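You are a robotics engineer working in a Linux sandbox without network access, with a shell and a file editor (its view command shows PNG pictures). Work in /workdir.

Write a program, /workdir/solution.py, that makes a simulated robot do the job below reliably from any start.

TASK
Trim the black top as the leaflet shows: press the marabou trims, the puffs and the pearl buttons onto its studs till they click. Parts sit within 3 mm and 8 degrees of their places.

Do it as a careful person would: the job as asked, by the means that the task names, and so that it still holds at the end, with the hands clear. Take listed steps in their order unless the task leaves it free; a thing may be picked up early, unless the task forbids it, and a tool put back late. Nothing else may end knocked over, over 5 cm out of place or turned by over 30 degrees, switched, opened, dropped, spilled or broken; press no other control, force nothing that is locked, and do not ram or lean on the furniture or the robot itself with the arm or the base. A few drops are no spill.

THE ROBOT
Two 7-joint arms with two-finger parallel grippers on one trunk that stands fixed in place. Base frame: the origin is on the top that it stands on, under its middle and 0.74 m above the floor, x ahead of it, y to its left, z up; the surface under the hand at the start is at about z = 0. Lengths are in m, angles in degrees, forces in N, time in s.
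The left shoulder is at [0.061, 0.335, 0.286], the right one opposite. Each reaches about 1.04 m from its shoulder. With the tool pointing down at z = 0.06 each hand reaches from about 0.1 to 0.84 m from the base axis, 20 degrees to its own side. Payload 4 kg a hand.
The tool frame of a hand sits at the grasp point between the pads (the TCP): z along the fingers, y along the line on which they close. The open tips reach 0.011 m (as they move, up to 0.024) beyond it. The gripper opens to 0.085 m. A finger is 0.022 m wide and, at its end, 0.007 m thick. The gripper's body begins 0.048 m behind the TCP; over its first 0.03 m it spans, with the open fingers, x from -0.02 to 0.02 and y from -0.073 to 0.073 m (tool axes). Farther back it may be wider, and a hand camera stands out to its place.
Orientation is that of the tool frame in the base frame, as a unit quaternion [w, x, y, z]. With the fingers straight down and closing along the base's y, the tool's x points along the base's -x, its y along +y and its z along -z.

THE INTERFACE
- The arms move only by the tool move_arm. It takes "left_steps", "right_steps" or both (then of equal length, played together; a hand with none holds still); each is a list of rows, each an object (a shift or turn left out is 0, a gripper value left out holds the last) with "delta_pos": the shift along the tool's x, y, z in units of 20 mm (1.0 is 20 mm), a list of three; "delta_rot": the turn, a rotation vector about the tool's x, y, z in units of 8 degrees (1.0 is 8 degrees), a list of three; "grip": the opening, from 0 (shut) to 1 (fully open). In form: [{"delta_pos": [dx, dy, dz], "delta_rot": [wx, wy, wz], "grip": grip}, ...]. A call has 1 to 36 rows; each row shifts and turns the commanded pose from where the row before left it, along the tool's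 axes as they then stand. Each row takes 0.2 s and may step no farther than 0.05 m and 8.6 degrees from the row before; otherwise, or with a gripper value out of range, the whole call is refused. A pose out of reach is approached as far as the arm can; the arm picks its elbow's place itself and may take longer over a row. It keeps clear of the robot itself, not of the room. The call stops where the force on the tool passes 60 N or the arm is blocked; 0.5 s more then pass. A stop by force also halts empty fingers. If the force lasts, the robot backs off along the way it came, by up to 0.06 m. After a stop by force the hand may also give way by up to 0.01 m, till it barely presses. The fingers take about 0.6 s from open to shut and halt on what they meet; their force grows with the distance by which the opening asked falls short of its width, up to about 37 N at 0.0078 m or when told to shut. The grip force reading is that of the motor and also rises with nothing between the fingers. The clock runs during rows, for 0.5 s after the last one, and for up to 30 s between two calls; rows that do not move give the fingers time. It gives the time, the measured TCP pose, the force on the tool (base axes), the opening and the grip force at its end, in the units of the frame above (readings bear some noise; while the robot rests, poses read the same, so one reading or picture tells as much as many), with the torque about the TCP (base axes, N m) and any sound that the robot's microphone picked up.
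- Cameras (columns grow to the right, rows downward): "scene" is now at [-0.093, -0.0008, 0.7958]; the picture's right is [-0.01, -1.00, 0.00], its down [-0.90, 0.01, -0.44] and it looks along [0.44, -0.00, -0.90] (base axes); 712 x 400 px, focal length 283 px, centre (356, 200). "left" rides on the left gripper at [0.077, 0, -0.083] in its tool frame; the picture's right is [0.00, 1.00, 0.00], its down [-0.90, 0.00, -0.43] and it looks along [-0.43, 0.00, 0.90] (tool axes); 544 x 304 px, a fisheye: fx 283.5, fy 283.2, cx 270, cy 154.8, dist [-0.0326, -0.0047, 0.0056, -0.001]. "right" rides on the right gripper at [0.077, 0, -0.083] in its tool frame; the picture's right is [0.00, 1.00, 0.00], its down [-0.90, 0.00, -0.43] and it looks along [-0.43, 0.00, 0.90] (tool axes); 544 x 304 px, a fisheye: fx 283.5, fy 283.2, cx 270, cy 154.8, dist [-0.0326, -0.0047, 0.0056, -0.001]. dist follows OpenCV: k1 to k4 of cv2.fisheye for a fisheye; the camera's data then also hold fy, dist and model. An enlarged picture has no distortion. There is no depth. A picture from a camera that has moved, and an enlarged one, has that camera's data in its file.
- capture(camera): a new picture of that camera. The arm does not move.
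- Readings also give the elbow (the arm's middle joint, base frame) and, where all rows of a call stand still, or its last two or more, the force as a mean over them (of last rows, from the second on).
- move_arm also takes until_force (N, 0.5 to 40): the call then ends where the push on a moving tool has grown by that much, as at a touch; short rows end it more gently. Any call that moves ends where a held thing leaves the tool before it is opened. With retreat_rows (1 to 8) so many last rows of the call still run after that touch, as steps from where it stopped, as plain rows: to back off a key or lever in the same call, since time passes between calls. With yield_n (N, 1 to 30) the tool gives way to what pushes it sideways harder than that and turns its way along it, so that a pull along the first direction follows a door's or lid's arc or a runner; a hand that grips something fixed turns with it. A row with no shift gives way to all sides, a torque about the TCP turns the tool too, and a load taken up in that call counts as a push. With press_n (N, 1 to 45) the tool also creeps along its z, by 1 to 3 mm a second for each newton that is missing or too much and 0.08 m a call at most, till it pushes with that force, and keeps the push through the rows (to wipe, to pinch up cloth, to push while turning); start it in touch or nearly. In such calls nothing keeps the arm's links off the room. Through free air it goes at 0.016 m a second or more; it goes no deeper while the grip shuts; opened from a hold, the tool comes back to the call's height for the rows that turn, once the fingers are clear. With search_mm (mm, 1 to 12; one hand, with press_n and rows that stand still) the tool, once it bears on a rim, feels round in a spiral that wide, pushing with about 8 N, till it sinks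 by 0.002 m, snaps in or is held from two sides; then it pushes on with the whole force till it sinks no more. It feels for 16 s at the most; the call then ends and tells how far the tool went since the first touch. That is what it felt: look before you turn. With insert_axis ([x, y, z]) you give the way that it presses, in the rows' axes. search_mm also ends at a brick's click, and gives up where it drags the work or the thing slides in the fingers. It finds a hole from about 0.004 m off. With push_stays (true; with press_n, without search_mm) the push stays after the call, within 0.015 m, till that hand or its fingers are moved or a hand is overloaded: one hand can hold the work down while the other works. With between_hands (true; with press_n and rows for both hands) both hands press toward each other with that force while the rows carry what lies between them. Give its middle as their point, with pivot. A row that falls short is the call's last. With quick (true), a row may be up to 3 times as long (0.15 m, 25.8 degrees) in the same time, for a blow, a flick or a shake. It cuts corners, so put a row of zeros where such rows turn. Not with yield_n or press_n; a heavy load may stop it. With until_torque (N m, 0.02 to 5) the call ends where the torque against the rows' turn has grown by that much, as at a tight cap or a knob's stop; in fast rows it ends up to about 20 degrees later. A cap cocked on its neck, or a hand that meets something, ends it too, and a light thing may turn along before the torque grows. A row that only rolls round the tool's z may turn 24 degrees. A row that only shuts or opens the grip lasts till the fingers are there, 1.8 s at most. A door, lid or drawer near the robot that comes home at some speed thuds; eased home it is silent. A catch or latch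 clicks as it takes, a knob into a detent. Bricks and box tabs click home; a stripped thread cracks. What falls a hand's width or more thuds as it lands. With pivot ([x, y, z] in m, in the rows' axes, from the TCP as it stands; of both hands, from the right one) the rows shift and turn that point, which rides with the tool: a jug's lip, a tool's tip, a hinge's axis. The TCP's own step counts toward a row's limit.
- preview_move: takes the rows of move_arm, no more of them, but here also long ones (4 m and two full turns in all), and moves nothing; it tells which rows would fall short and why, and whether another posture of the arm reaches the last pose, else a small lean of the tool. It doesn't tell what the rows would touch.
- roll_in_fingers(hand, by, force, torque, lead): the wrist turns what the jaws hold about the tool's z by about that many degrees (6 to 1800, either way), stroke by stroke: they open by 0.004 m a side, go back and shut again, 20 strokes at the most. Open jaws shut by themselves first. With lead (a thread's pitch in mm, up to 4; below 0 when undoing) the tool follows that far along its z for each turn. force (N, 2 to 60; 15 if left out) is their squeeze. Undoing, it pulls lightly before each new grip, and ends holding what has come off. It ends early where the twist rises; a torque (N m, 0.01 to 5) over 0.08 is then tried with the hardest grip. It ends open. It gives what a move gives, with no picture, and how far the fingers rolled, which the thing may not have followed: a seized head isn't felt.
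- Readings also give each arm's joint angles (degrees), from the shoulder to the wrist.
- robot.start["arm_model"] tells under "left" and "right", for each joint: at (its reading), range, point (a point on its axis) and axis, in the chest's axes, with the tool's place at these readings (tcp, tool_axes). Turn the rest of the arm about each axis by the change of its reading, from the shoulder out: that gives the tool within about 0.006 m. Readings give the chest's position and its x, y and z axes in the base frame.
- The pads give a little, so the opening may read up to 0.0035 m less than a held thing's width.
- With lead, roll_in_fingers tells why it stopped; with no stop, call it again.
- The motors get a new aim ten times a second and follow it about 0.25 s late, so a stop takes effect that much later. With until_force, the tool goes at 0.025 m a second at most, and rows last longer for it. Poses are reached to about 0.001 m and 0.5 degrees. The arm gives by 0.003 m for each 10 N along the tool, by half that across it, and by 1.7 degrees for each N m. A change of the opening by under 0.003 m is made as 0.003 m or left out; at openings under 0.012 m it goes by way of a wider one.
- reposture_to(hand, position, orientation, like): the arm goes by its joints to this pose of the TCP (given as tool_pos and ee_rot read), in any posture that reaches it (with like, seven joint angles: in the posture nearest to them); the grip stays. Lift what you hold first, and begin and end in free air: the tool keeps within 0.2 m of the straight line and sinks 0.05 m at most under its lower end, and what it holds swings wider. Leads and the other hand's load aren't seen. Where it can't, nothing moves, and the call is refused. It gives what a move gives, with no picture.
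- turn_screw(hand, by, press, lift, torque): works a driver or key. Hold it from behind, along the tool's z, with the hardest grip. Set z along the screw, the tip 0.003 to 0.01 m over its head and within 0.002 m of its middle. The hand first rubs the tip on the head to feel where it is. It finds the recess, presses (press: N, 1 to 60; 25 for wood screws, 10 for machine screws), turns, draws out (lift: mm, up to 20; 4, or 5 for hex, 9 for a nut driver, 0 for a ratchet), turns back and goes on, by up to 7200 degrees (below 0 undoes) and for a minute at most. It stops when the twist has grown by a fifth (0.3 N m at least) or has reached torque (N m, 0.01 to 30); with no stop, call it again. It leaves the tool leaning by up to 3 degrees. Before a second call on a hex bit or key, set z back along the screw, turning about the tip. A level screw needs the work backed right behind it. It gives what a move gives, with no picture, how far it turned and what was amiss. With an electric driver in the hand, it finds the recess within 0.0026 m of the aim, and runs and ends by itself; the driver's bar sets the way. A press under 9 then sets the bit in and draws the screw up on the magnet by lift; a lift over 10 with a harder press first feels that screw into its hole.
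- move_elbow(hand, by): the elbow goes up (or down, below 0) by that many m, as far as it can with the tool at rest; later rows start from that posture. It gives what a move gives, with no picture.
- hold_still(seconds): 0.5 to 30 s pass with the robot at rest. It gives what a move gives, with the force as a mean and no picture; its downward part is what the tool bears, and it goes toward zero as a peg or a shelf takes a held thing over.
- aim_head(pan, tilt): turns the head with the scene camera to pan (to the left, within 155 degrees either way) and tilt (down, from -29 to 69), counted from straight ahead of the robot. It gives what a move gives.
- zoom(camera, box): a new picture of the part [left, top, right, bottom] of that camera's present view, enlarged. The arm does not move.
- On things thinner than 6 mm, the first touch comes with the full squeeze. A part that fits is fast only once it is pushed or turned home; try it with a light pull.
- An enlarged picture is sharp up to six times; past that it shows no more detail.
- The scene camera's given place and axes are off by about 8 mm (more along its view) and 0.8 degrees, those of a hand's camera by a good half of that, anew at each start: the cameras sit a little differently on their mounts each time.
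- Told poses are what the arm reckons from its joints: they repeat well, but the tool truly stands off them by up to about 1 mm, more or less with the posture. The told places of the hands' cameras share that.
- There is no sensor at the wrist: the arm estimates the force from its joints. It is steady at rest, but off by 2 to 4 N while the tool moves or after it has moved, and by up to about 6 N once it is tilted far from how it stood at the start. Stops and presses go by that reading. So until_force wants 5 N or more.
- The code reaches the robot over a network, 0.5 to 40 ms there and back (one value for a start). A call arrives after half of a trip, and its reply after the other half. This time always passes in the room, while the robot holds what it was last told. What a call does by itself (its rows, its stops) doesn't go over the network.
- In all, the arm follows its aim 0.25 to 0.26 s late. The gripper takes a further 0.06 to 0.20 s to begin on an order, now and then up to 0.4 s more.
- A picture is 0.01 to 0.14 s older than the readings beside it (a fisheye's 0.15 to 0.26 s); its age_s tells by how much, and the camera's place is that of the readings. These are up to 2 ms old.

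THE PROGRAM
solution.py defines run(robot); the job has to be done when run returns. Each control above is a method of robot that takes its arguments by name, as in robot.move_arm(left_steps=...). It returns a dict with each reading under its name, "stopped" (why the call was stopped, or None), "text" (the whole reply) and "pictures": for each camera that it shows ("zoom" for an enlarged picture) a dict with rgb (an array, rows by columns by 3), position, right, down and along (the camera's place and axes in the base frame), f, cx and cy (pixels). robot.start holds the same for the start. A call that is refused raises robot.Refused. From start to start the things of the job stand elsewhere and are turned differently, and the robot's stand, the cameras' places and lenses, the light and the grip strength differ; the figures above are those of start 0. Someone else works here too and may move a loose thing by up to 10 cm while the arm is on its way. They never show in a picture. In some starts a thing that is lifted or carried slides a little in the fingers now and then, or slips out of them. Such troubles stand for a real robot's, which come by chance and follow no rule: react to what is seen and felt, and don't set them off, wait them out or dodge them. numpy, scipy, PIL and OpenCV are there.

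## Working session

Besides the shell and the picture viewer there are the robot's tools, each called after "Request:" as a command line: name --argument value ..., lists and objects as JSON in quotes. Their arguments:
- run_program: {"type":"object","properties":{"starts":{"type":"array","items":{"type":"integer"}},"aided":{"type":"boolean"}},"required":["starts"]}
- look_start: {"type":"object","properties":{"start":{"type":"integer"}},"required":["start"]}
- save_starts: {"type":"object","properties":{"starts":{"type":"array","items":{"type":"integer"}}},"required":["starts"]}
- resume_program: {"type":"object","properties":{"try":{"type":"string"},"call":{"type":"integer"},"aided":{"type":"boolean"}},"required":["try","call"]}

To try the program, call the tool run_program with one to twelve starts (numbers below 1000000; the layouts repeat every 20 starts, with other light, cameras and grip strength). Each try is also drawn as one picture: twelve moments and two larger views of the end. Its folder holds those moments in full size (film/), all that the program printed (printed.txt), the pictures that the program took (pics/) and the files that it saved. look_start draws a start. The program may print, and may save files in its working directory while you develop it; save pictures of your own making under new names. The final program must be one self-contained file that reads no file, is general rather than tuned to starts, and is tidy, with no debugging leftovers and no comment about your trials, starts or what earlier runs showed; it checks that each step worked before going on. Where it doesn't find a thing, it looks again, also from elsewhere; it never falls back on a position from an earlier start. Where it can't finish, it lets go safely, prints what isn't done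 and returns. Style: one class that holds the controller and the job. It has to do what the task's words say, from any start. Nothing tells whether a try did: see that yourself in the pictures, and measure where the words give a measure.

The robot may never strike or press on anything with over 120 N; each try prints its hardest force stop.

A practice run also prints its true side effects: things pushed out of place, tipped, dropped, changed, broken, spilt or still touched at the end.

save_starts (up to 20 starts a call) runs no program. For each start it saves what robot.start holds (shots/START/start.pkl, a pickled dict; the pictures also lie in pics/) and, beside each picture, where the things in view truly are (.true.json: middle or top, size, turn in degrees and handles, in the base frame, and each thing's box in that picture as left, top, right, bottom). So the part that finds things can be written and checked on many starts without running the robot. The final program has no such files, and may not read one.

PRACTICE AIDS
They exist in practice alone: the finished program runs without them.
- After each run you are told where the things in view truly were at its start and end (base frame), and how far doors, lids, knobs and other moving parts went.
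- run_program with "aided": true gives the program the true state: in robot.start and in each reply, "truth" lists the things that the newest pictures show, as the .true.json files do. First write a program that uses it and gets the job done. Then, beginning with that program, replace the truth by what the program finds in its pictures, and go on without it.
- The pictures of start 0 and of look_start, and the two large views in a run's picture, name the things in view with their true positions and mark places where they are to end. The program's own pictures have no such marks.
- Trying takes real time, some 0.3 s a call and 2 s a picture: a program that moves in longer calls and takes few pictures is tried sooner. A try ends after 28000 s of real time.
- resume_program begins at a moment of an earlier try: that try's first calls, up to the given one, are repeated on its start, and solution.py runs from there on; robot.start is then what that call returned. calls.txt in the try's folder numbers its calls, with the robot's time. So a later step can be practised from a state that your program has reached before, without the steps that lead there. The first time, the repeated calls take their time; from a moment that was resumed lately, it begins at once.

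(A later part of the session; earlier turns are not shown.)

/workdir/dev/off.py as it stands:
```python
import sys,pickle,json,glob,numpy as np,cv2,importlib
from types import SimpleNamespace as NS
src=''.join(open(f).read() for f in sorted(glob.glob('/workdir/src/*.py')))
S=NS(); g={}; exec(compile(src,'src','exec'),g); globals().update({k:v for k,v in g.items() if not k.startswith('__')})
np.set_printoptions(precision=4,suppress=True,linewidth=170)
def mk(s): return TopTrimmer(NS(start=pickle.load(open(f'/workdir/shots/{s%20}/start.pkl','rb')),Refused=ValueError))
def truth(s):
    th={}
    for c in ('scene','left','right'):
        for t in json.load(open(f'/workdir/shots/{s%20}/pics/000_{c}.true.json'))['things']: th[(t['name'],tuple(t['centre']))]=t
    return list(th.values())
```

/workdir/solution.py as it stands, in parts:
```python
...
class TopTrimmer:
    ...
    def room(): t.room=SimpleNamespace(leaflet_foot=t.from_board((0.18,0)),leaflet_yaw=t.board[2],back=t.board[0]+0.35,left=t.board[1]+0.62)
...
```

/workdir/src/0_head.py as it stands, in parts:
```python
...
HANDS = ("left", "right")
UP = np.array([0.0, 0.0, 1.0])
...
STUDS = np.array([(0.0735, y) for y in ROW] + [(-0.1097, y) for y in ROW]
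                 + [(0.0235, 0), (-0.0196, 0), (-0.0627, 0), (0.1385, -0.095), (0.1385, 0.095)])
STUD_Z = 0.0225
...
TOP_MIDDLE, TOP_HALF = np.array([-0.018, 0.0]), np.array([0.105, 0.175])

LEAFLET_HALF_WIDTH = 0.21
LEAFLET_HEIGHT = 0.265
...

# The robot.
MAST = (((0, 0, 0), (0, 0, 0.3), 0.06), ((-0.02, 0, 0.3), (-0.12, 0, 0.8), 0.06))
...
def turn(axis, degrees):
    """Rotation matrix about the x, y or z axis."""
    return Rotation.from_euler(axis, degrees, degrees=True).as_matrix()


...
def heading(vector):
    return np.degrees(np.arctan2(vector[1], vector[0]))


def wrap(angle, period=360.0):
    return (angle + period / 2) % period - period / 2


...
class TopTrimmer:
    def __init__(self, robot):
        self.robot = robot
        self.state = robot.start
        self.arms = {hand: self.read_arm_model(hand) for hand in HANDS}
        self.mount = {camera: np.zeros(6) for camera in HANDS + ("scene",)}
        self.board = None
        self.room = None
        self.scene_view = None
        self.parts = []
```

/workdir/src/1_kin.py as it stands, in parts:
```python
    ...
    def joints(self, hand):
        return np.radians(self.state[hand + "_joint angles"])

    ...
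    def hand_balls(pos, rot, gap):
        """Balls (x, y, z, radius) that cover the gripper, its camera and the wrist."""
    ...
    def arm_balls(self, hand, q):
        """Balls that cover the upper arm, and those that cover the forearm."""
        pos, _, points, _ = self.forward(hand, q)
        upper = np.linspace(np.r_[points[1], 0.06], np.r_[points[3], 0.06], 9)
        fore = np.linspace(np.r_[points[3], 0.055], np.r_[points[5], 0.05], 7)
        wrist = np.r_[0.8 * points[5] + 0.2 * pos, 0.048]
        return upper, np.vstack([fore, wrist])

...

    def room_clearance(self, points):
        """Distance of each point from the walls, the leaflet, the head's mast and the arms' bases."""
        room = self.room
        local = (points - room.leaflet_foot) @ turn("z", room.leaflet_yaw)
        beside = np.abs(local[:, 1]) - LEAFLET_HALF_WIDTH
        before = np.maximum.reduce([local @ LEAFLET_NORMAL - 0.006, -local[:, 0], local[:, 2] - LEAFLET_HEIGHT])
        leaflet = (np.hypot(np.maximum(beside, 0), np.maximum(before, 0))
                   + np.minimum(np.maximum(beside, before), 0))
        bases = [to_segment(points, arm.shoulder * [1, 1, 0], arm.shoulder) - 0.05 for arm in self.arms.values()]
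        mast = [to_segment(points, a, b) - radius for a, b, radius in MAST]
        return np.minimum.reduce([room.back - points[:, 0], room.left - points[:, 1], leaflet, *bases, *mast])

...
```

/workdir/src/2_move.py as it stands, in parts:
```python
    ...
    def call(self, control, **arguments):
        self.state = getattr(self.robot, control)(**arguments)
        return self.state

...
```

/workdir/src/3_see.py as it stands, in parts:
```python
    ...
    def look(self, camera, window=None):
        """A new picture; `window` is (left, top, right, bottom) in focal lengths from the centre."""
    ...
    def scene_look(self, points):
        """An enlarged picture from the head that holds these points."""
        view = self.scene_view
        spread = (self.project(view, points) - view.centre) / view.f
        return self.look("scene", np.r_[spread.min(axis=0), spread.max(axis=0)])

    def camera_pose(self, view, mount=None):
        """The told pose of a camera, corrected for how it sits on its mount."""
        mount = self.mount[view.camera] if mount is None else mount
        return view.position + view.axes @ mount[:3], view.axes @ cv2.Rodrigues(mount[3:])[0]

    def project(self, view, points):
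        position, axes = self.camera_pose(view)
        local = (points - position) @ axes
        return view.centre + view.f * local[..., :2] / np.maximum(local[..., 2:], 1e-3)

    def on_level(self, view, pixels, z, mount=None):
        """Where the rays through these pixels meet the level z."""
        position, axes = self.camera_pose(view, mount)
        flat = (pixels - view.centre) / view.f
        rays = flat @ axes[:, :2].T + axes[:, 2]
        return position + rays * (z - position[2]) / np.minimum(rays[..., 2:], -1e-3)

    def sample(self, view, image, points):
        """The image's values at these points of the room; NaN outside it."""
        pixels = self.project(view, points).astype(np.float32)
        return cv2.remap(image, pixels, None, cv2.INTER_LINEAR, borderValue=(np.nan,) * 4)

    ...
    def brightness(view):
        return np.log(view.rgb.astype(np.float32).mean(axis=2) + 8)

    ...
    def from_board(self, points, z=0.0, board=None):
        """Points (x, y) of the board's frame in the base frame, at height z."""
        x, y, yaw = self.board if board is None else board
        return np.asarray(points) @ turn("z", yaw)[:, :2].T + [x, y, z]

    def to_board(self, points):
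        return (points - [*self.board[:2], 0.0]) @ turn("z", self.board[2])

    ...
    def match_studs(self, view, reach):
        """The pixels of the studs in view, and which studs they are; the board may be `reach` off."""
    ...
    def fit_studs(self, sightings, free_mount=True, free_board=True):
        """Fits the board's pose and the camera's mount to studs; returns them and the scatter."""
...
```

```bash
cd /workdir
cat >> dev/off.py <<'E'
def load(d):
    s=int(d.split('start')[1]); t=mk(s); D=pickle.load(open(d+'/data.pkl','rb')); t.board=D['board']; t.mount=D['mount']
    return s,t,[NS(**v) for v in D['views']],D
E
cat > dev/t2.py <<'E'
from off import *
ims=[]
for d in sorted(glob.glob('/workdir/runs/009_*')):
    s,t,V,D=load(d); v=V[-3]
    px,w=t.match_studs(v,0.04); m,_,sc=t.fit_studs([(v,px,w)],free_board=False); t.mount['scene']=m
    L=[x for x in truth(s) if 'leaf' in x['name']][0]; R=turn('z',L['yaw']+90); c=np.r_[L['centre'][:2],0]
    a,b=np.meshgrid(np.linspace(1.08,-0.08,230),np.linspace(0.24,-0.24,330),indexing='ij')
    G=np.stack([-0.0965+0.003+a*0.186,b,0.004+a*0.261],-1)@R.T+c
    im=np.nan_to_num(t.sample(v,v.rgb.astype('f4'),G)).astype('u1')[...,::-1].copy()
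    for aa in (0,1):
        for bb in (0.21,-0.21): cv2.circle(im,(int((0.24-bb)/0.48*329),int((1.08-aa)/1.16*229)),2,(0,0,255),-1)
    print(s,len(w),round(sc*1000,2),m[:3],np.degrees(m[3:]).round(2)); ims.append(im)
cv2.imwrite('/workdir/v/a.png',np.vstack([np.hstack(ims[:5]),np.hstack(ims[5:])]))
E
cd dev; python3 t2.py
```

```text
0 17 0.12 [-0.001   0.0062 -0.0083] [-0.08  0.89  0.16]
1 17 0.12 [ 0.0015  0.0074 -0.0018] [-0.75  0.28  0.33]
11 17 0.12 [-0.0121  0.006  -0.0092] [ 1.08 -0.05  0.82]
12 17 0.1 [-0.0037 -0.0043 -0.0023] [0.28 0.55 0.45]
14 17 0.08 [-0.0035  0.0026 -0.0051] [-0.19 -0.44  0.29]
17 17 0.11 [ 0.0068 -0.0085  0.0122] [ 1.15  0.84 -0.21]
2 14 0.12 [ 0.0025 -0.0013  0.0028] [ 0.55  0.49 -0.57]
3 17 0.11 [ 0.0002  0.0015 -0.0132] [ 0.41 -0.09 -0.4 ]
5 17 0.09 [-0.002   0.0003  0.0053] [ 0.26 -0.1   0.29]
7 17 0.11 [ 0.0064 -0.0003  0.0081] [-0.38 -0.23 -0.27]
```

View /workdir/v/a.png

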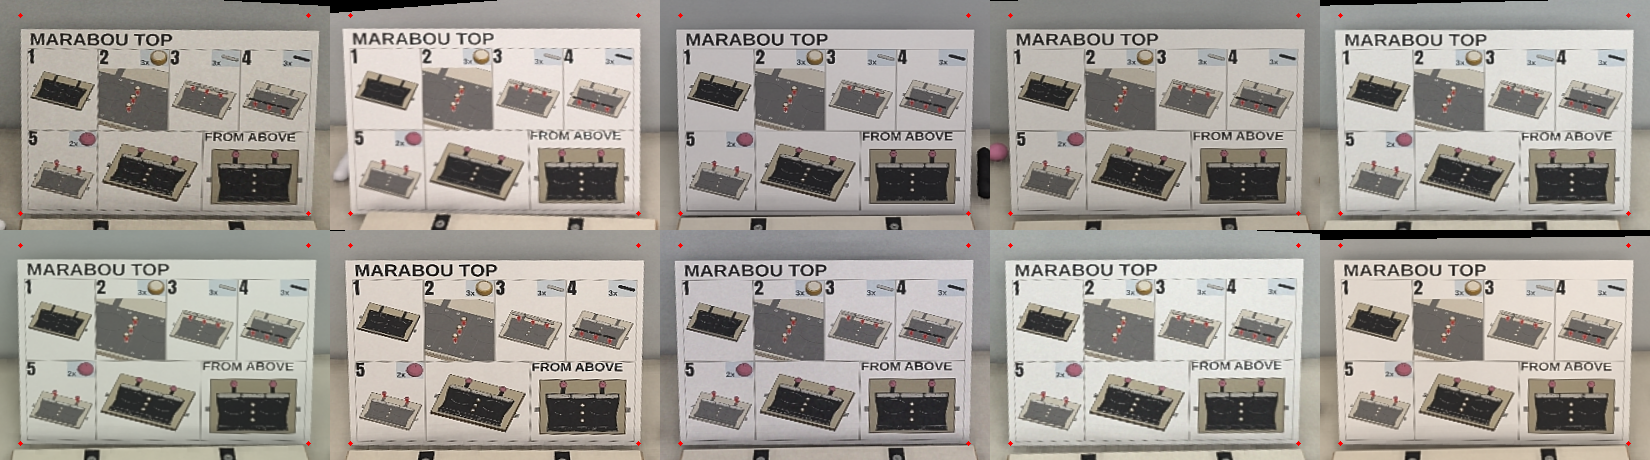

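```bash
cd /workdir
python3 - <<'E'
p='/workdir/src/0_head.py'; s=open(p).read()
a=s.index("LEAFLET_HALF_WIDTH"); b=s.index("# The robot.")
s=s[:a]+'''BOARD_MIDDLE, BOARD_HALF = np.array([0.014, 0.0]), np.array([0.150, 0.202])
BOARD_Z = 0.0215
LEAFLET = np.array([0.0965, 0.21, 0.265])  # a tent: half depth, half width, height

# Each kind of part: half its length between the round ends, its outline as (radius, height),
# the height at which it is gripped, and how far above its foot the finger tips stay.
TRIM = dict(half=0.045, outline=((0.009, 0.001), (0.011, 0.006), (0.011, 0.011), (0.008, 0.016), (0.003, 0.019)),
            waist=0.008, spare=0.004)
KINDS = {
    "button": SimpleNamespace(half=0.0, outline=((0.01, 0.0), (0.01, 0.0095), (0.004, 0.013)),
                              waist=0.005, spare=0.002),
    "white trim": SimpleNamespace(**TRIM),
    "black trim": SimpleNamespace(**TRIM),
    "puff": SimpleNamespace(half=0.0, outline=((0.011, 0.001), (0.016, 0.007), (0.017, 0.013), (0.015, 0.02),
                                               (0.01, 0.026), (0.004, 0.028)), waist=0.012, spare=0.006),
}

'''+s[b:]
open(p,'w').write(s)
p='/workdir/src/1_kin.py'; s=open(p).read()
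a=s.index("        local = (points - room.leaflet_foot)"); b=s.index("        bases = [")
s=s[:a]+"        leaflet = self.leaflet_clearance(points)\n"+s[b:]
s=s.replace('''    def room_clearance(self''','''    def leaflet_clearance(self, points):
        x, y, yaw = self.room.leaflet
        depth, width, height = LEAFLET
        local = np.abs((points - [x, y, 0.0]) @ turn("z", yaw))
        beside = local[..., 1] - width
        before = (local[..., 0] * height + local[..., 2] * depth - depth * height) / np.hypot(depth, height)
        before = np.maximum(before, local[..., 2] - height)
        return np.hypot(np.maximum(beside, 0), np.maximum(before, 0)) + np.minimum(np.maximum(beside, before), 0)

    def room_clearance(self''')
open(p,'w').write(s)
E
cat > src/4_parts.py <<'E'

    # ------------------------------------------------------------------ the room

    def guess_room(self):
        """Until they are measured, the leaflet and the walls are taken to be close round the board."""
        leaflet = self.from_board((BOARD_MIDDLE[0] + BOARD_HALF[0] + LEAFLET[0] + 0.01, 0.0))
        self.room = SimpleNamespace(leaflet=np.r_[leaflet[:2], self.board[2]],
                                    back=leaflet[0] + LEAFLET[0], left=leaflet[1] + 0.6)

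    def measure_leaflet(self, view):
        """Fits the light face of the leaflet to the picture by its top and side edges."""
        depth, width, height = LEAFLET
        slope = np.array([depth, 0.0, height])
        sides = [([-depth, side * width, 0] + share * slope, [0, side, 0])
                 for side in (-1, 1) for share in np.linspace(0.1, 0.95, 14)]
        ridge = [([0, y, height], slope / np.linalg.norm(slope)) for y in np.linspace(-width, width, 20)]
        edge, outward = (np.array(column, float) for column in zip(*sides, *ridge))
        bright = cv2.GaussianBlur(self.brightness(view), (0, 0), 1.0)
        x, y, yaw = self.room.leaflet
        shifts = np.array(list(itertools.product(np.arange(-0.03, 0.04, 0.002), np.arange(-0.06, 0.06, 0.002), [0])))
        best = (0.0, self.room.leaflet)
        for twist in yaw + np.arange(-6, 7):
            inner, outer = (self.sample(view, bright, (edge + step * outward) @ turn("z", twist).T
                                        + [x, y, 0] + shifts[:, None]) for step in (-0.002, 0.002))
            score = np.clip(np.nan_to_num(inner - outer), -0.05, 0.2).mean(axis=1)
            if score.max() > best[0]:
                best = (score.max(), np.r_[shifts[score.argmax(), :2] + [x, y], twist])
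        self.room.leaflet = best[1]

    def measure_walls(self, views):
        """The walls stand where the table's colour ends, behind the leaflet and to the left."""
        x, y, _ = self.room.leaflet
        across = np.arange(0.26, 0.55, 0.005)
        scans = {"back": (x + np.arange(0.03, 0.2, 0.002), np.r_[y - across, y + across], (0, 1, 2)),
                 "left": (y + np.arange(0.45, 0.8, 0.002), np.arange(x - 0.4, x + 0.05, 0.005), (1, 0, 2))}
        for wall, (out, along, order) in scans.items():
            grid = np.stack(np.meshgrid(out, along, [0.0], indexing="ij"), axis=-1)[:, :, 0][..., order]
            tints = []
            for view in views:
                tint = self.tints(view)[1]
                tint[self.robot_mask(view)] = np.nan
                tints.append(self.sample(view, tint, grid))
            tint = np.hstack(tints)
            rise = tint[6:] - tint[:-6]
            rise = np.clip(np.nan_to_num(rise), -0.15, 0.15).sum(axis=1) / np.maximum(np.isfinite(rise).sum(axis=1), 20)
            if rise.max() > 0.03:
                top = np.maximum(rise - 0.7 * rise.max(), 0) * (np.abs(np.arange(len(rise)) - rise.argmax()) < 8)
                setattr(self.room, wall, np.average(out[3:-3], weights=top))

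    def measure_room(self):
        """With both arms at rest: fits the head's camera to the studs, then finds leaflet and walls."""
        self.call("aim_head", pan=float(heading(self.board[:2] - self.scene_view.position[:2]) / 2), tilt=62)
        self.scene_view = self.look("scene")
        view = self.scene_look(np.vstack([self.from_board(STUDS * 1.4, STUD_Z),
                                          self.from_board([(0.3, 0.3), (0.3, -0.3)], 0.3)]))
        pixels, which = self.match_studs(view, 0.04)
        if len(which) >= 9:
            self.mount["scene"] = self.fit_studs([(view, pixels, which)], free_board=False)[0]
        self.measure_leaflet(view)
        views = self.table_views()
        self.measure_walls(views)
        return views

    def table_views(self):
        """Enlarged pictures from the head of the table's two halves."""
        return [self.scene_look(self.from_board([(x, side * y) for x in (-0.32, 0.42) for y in (-0.03, 0.68)]))
                for side in (1, -1)]

    # ------------------------------------------------------------------ the parts

    @staticmethod
    def tints(view):
        """Redness and blueness of each pixel, and its brightness."""
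        blur = 1.2 if view.camera in HANDS else 0.9
        red, green, blue = np.log(cv2.GaussianBlur(view.rgb.astype(np.float32), (0, 0), blur) + 6).transpose(2, 0, 1)
        return red - green, blue - green, cv2.GaussianBlur(view.rgb.astype(np.float32).mean(axis=2), (0, 0), 0.6)

    def finger_blocks(self, pos, rot, gap):
        """Convex blocks that cover the fingers and the palm, as the hand's own camera sees them."""
        half = gap / 2
        shapes = [[(0.012, half, half + 0.009, 0.025), (0.012, half - 0.001, half + 0.012, -0.016)],
                  [(0.008, half + 0.004, half + 0.016, 0.016), (0.015, half + 0.002, half + 0.032, -0.012)],
                  [(0.02, half + 0.002, half + 0.042, -0.014), (0.021, 0.012, 0.078, -0.05)],
                  [(0.022, 0.0, 0.078, -0.047), (0.04, 0.0, 0.06, -0.075)]]
        return [np.array([(sign * x, side * y, z) for x, near, far, z in shape for y in (near, far) for sign in (-1, 1)])
                @ rot.T + pos for shape in shapes for side in (-1, 1)]

    def robot_mask(self, view):
        """The pixels in which the robot or the leaflet may be seen."""
        mask = np.zeros(view.rgb.shape[:2], np.uint8)
        position, axes = self.camera_pose(view)
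        x, y, yaw = self.room.leaflet
        tent = [(a, b, 0) for a in (-1.06, 1.06) for b in (-1.02, 1.02)] + [(0, b, 1.03) for b in (-1.02, 1.02)]
        blocks = [(tent * LEAFLET) @ turn("z", yaw).T + [x, y, 0]]
        corners = np.array([(np.cos(a), np.sin(a), z) for a in np.arange(12) * np.pi / 6 for z in (-1, 1)])
        blocks += [np.vstack([a + corners * radius * [1, 1, 0], b + corners * radius * [1, 1, 0]])
                   for a, b, radius in MAST[:1 + (view.camera != "scene")]]
        balls = []
        for hand, (pos, rot, gap) in view.tools.items():
            blocks.append(self.arms[hand].shoulder * [1, 1, 0.5] + corners * [0.053, 0.053, 0.143])
            balls += self.arm_balls(hand, view.joints[hand])
            if hand == view.camera:
                blocks += self.finger_blocks(pos, rot, gap)
            else:
                balls.append(self.hand_balls(pos, rot, gap) + [0, 0, 0, 0.01])
        for ball in np.vstack(balls):
            ray = (ball[:3] - position) / np.linalg.norm(ball[:3] - position)
            square = Rotation.align_vectors([ray], [UP])[0].as_matrix()
            blocks.append(ball[:3] + (corners[::2] * [1, 1, 0]) @ square.T * ball[3] * 1.1)
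        for block in blocks:
            depth = (block - position) @ axes[:, 2] - 0.02
            ahead, behind = block[depth > 0], block[depth <= 0]
            if len(ahead):
                share = depth[depth > 0][:, None] / (depth[depth > 0][:, None] - depth[depth <= 0])
                cuts = ahead[:, None] + share[..., None] * (behind - ahead[:, None])
                pixels = self.project(view, np.vstack([ahead, cuts.reshape(-1, 3)]))
                cv2.fillConvexPoly(mask, cv2.convexHull(np.clip(pixels, -2e4, 2e4).round().astype(np.int32)), 1)
        return mask > 0

    def off_board(self, points, middle=BOARD_MIDDLE, half=BOARD_HALF):
        """How far these points lie outside the board, seen from above."""
        return np.max(np.abs(self.to_board(points)[..., :2] - middle) - half, axis=-1)

    def colour_masks(self, view):
        """For each kind the pixels of its colour, told against the table's; and the pixels that are hidden."""
        red, blue, bright = self.tints(view)
        hidden = self.robot_mask(view)
        pixels = np.indices(bright.shape)[::-1].transpose(1, 2, 0)
        spots = self.on_level(view, pixels, 0.0)
        inside = ((spots[..., 0] < self.room.back + 0.012) & (spots[..., 1] < self.room.left + 0.012)
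                  & (np.linalg.norm(spots[..., :2] - self.board[:2], axis=-1) < 0.8))
        cloth = self.off_board(self.on_level(view, pixels, BOARD_Z), TOP_MIDDLE, TOP_HALF) < 0.004
        bare = inside & ~hidden & ~cloth & (np.abs(spots[..., 1] - self.board[1]) < 0.58)
        bare &= bright > 0.6 * np.percentile(bright[bare], 80) if bare.any() else False
        if bare.sum() > 0.03 * bare.size or view.camera not in self.table_tint:
            self.table_tint[view.camera] = [np.median(channel[bare]) for channel in (red, blue, bright)]
        table_red, table_blue, table_bright = self.table_tint[view.camera]
        red, blue, bright = red - table_red, blue - table_blue, bright / table_bright
        masks = {"button": (blue < -0.22) & (red > 0.02) & (bright > 0.1),
                 "white trim": (blue > 0.085) & (red < 0.08) & (bright > 0.48),
                 "black trim": (bright < 0.36) & (red < 0.12) & (blue > -0.1),
                 "puff": (red > 0.22) & (blue > 0.12)}
        return masks, hidden | ~inside

    @staticmethod
    def shape_points(kind):
        """Points on a part's convex shape, in its own frame: x along it, z up from its foot."""
        shape = KINDS[kind]
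        angles = np.radians(np.arange(7.5, 360, 15))
        return np.array([(radius * np.cos(a) + np.sign(np.cos(a)) * shape.half, radius * np.sin(a), z)
                         for radius, z in shape.outline for a in angles])

    def fit_part(self, view, kind, blob, hidden, z):
        """The pose at height z whose outline matches a blob, and how well it does."""
        pixels = np.argwhere(blob)[:, ::-1]
        hull = cv2.convexHull(pixels.astype(np.float32))[:, 0]
        flat = self.on_level(view, hull, z + KINDS[kind].waist)
        middle, (length, width), angle = cv2.minAreaRect(flat[:, :2].astype(np.float32))
        guess = np.r_[middle, np.radians(angle + 90 * (width > length))]
        angles = np.radians(np.arange(0, 360, 10))
        ways = np.column_stack([np.cos(angles), np.sin(angles)])
        outermost = hull[(hull @ ways.T).argmax(axis=0)]
        free = ~ndimage.binary_dilation(hidden, iterations=3, border_value=1)[tuple(outermost[:, ::-1].astype(int).T)]
        if free.sum() < 12:
            return None
        ways, extent = ways[free], (outermost * ways).sum(axis=1)[free] + 0.5
        shape = self.shape_points(kind)
        pixel = np.linalg.norm(flat.mean(axis=0) - view.position) / view.f

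        def misses(x):
            points = shape @ cv2.Rodrigues(UP * x[2])[0].T + [x[0], x[1], z]
            return np.r_[((self.project(view, points) @ ways.T).max(axis=0) - extent) * pixel, 1e-4 * (x[2] - guess[2])]

        fit = least_squares(misses, guess, loss="soft_l1", f_scale=0.001, x_scale=[1, 1, 20])
        fill = len(pixels) / max(cv2.contourArea(hull), 1)
        return SimpleNamespace(kind=kind, pos=np.r_[fit.x[:2], z], yaw=np.degrees(fit.x[2]) if KINDS[kind].half else 0.0,
                               misfit=np.sqrt(np.mean(fit.fun ** 2)), pixel=pixel, whole=free.mean(), fill=fill)

    def find_parts(self, view):
        """The parts in a picture that lie on the table."""
        masks, hidden = self.colour_masks(view)
        found = []
        for kind, mask in masks.items():
            mask = (mask & ~hidden).astype(np.uint8)
            if kind == "button":
                mask = cv2.morphologyEx(mask, cv2.MORPH_CLOSE, np.ones((7, 7), np.uint8))
            else:
                mask = cv2.morphologyEx(mask, cv2.MORPH_OPEN, np.ones((3, 3), np.uint8))
            labels, _ = ndimage.label(mask, np.ones((3, 3)))
            shape = KINDS[kind]
            width = 2 * max(radius for radius, _ in shape.outline)
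            for index, box in enumerate(ndimage.find_objects(labels), 1):
                middle = self.on_level(view, np.array([(side.start + side.stop) / 2 for side in box[::-1]]), shape.waist)
                size = np.hypot(*labels[box].shape) * np.linalg.norm(middle - view.position) / view.f
                if not 0.5 < size / (width + 2 * shape.half) < 3.0 or self.off_board(middle) < 0:
                    continue
                part = self.fit_part(view, kind, labels == index, hidden, 0.0)
                if part and part.misfit < 0.0012 + part.pixel and (kind == "button" or part.fill > 0.8):
                    found.append(part)
        return found
E
sed -i 's/        self.scene_view = None/        self.scene_view = None\n        self.table_tint = {}/' src/0_head.py
cat > dev/t3.py <<'E'
from off import *
import time
ims=[];err={}
for d in sorted(glob.glob('/workdir/runs/009_*')):
    s,t,V,D=load(d); v=V[-3]
    px,w=t.match_studs(v,0.04); t.mount['scene']=t.fit_studs([(v,px,w)],free_board=False)[0]
    T=truth(s); L=[x for x in T if 'leaf' in x['name']][0]
    t.guess_room(); t.measure_leaflet(v); t.measure_walls(V[-2:])
    print(s,'leaflet err',((t.room.leaflet[:2]-L['centre'][:2])*1000).round(),round(t.room.leaflet[2]-L['yaw']-90,1),'walls',round(t.room.back-t.board[0],3),round(t.room.left-t.board[1],3),end=' ')
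    seen=set(); t0=time.time()
    for i,v in enumerate(V[-2:]+V[1:7]):
        for p in t.find_parts(v):
            c=[x for x in T if x['name'].split()[1]==p.kind.split()[-1]]; k=min(c,key=lambda x:np.linalg.norm(p.pos[:2]-x['centre'][:2])); e=p.pos[:2]-k['centre'][:2]
            if np.linalg.norm(e)>0.012: print('FALSE',i,p.kind,p.pos,round(p.misfit,4),round(p.whole,2),end=' '); continue
            if i<2: seen.add(tuple(k['centre']))
            err.setdefault((v.camera=='scene',p.kind),[]).append([*np.abs(e)*1000,abs(wrap(p.yaw-k['yaw'],180))*('trim' in p.kind),p.misfit*1000,p.pixel*1000])
        if s in(5,14) and i in(0,1,3):
            m,h=t.colour_masks(v); im=v.rgb[...,::-1].copy(); im[h]=im[h]*0.6+[60,0,0]
            for k,c in zip(m,[(0,255,255),(255,255,0),(0,0,255),(255,0,255)]): im[m[k]&~h]=c
            ims.append(cv2.resize(im,(int(im.shape[1]*400/im.shape[0]),400)))
    print('missed',[(x['name'][-4:],x['centre'][:2]) for x in T if tuple(x['centre']) not in seen and x is not L],round(time.time()-t0,1))
for k,e in sorted(err.items()): print(k,len(e),np.mean(e,0).round(1),np.max(e,0).round(1))
cv2.imwrite('/workdir/v/a.png',np.vstack([np.hstack(ims[:3]),np.hstack(ims[3:])]))
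E
cd dev; python3 t3.py
```

```text
0 leaflet err [19. -4.] -0.4 walls 0.377 0.644 missed [('trim', [0.488, 0.183]), ('trim', [0.209, 0.356]), ('trim', [0.073, 0.143]), ('tton', [0.354, -0.411]), ('tton', [0.492, -0.41]), ('tton', [0.638, -0.393])] 0.9
1 leaflet err [13. -2.] -0.2 walls 0.378 0.642 missed [('trim', [0.197, 0.482]), ('trim', [0.655, 0.481]), ('trim', [0.488, 0.612]), ('trim', [0.123, 0.044]), ('tton', [0.353, -0.134]), ('tton', [0.499, -0.291]), ('tton', [0.371, -0.061])] 0.8
11 leaflet err [32. -4.] 6.8 walls 0.377 0.645 missed [('trim', [0.202, 0.428]), ('trim', [0.405, 0.44]), ('trim', [0.41, 0.301]), ('tton', [0.572, -0.355]), ('tton', [0.511, -0.279]), ('tton', [0.595, -0.298])] 0.9
12 leaflet err [20. -2.] 2.8 walls 0.378 0.643 FALSE 1 black trim [ 0.3396 -0.6647  0.    ] 0.002 0.33 missed [('trim', [0.348, 0.388]), ('trim', [0.481, 0.316]), ('tton', [0.574, -0.324]), ('tton', [0.61, -0.255]), ('tton', [0.408, -0.348])] 1.1
14 leaflet err [11. -2.] -3.9 walls 0.378 0.644 FALSE 1 black trim [ 0.3096 -0.6165  0.    ] 0.0018 0.33 FALSE 4 black trim [ 0.4014 -0.1981  0.    ] 0.0023 0.56 missed [('trim', [0.238, 0.47]), ('trim', [0.339, 0.368]), ('trim', [0.36, 0.504]), ('tton', [0.541, -0.257]), ('tton', [0.255, -0.317]), ('tton', [0.156, -0.296])] 1.2
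17 leaflet err [19. -2.] -1.8 walls 0.378 0.644 missed [('trim', [0.425, 0.407]), ('trim', [0.204, 0.32]), ('trim', [0.3, 0.282]), ('tton', [0.535, -0.456]), ('tton', [0.322, -0.388]), ('tton', [0.397, -0.326])] 0.9
2 leaflet err [12. -3.] -4.0 walls 0.377 0.643 missed [('trim', [0.24, 0.378]), ('trim', [0.332, 0.501]), ('trim', [0.495, 0.446]), ('tton', [0.458, -0.222]), ('tton', [0.268, -0.361]), ('tton', [0.648, -0.263])] 0.9
3 leaflet err [14. -2.] -3.9 walls 0.377 0.643 FALSE 2 white trim [0.0424 0.2166 0.    ] 0.002 0.53 missed [('trim', [0.331, 0.443]), ('trim', [0.416, 0.33]), ('trim', [0.049, 0.205]), ('tton', [0.297, -0.358]), ('tton', [0.451, -0.343]), ('tton', [0.218, -0.418])] 0.9
5 leaflet err [19.  2.] 0.3 walls 0.378 0.645 missed [('trim', [0.427, 0.262]), ('trim', [0.405, 0.33]), ('trim', [0.359, 0.152]), ('tton', [0.479, -0.358]), ('tton', [0.534, -0.444]), ('tton', [0.244, -0.502])] 1.1
7 leaflet err [35. -2.] 6.3 walls 0.381 0.643 FALSE 4 black trim [ 0.4737 -0.1447  0.    ] 0.0022 0.53 FALSE 6 black trim [ 0.4758 -0.1486  0.    ] 0.0016 0.47 missed [('trim', [0.237, 0.399]), ('trim', [0.539, 0.43]), ('trim', [0.51, 0.303]), ('tton', [0.303, -0.308]), ('tton', [0.409, -0.356]), ('tton', [0.346, -0.304])] 0.9
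(False, 'black trim') 31 [1.9 1.8 1.8 0.8 1.5] [5.3 4.7 7.9 2.5 1.8]
(False, 'button') 2 [3.7 1.5 0.  1.5 1.7] [4.8 2.9 0.  2.5 1.7]
(False, 'puff') 20 [1.8 1.6 0.  0.7 1.5] [4.3 2.9 0.  1.  1.9]
(False, 'white trim') 1 [6.5 5.3 0.4 1.3 1.5] [6.5 5.3 0.4 1.3 1.5]
(True, 'black trim') 30 [1.7 1.  0.9 0.7 1.8] [4.  4.7 6.6 2.5 2.1]
(True, 'puff') 21 [1.3 0.8 0.  0.8 1.8] [4.1 2.6 0.  1.1 2.3]
(True, 'white trim') 1 [0.9 0.5 1.3 2.3 1.4] [0.9 0.5 1.3 2.3 1.4]
```

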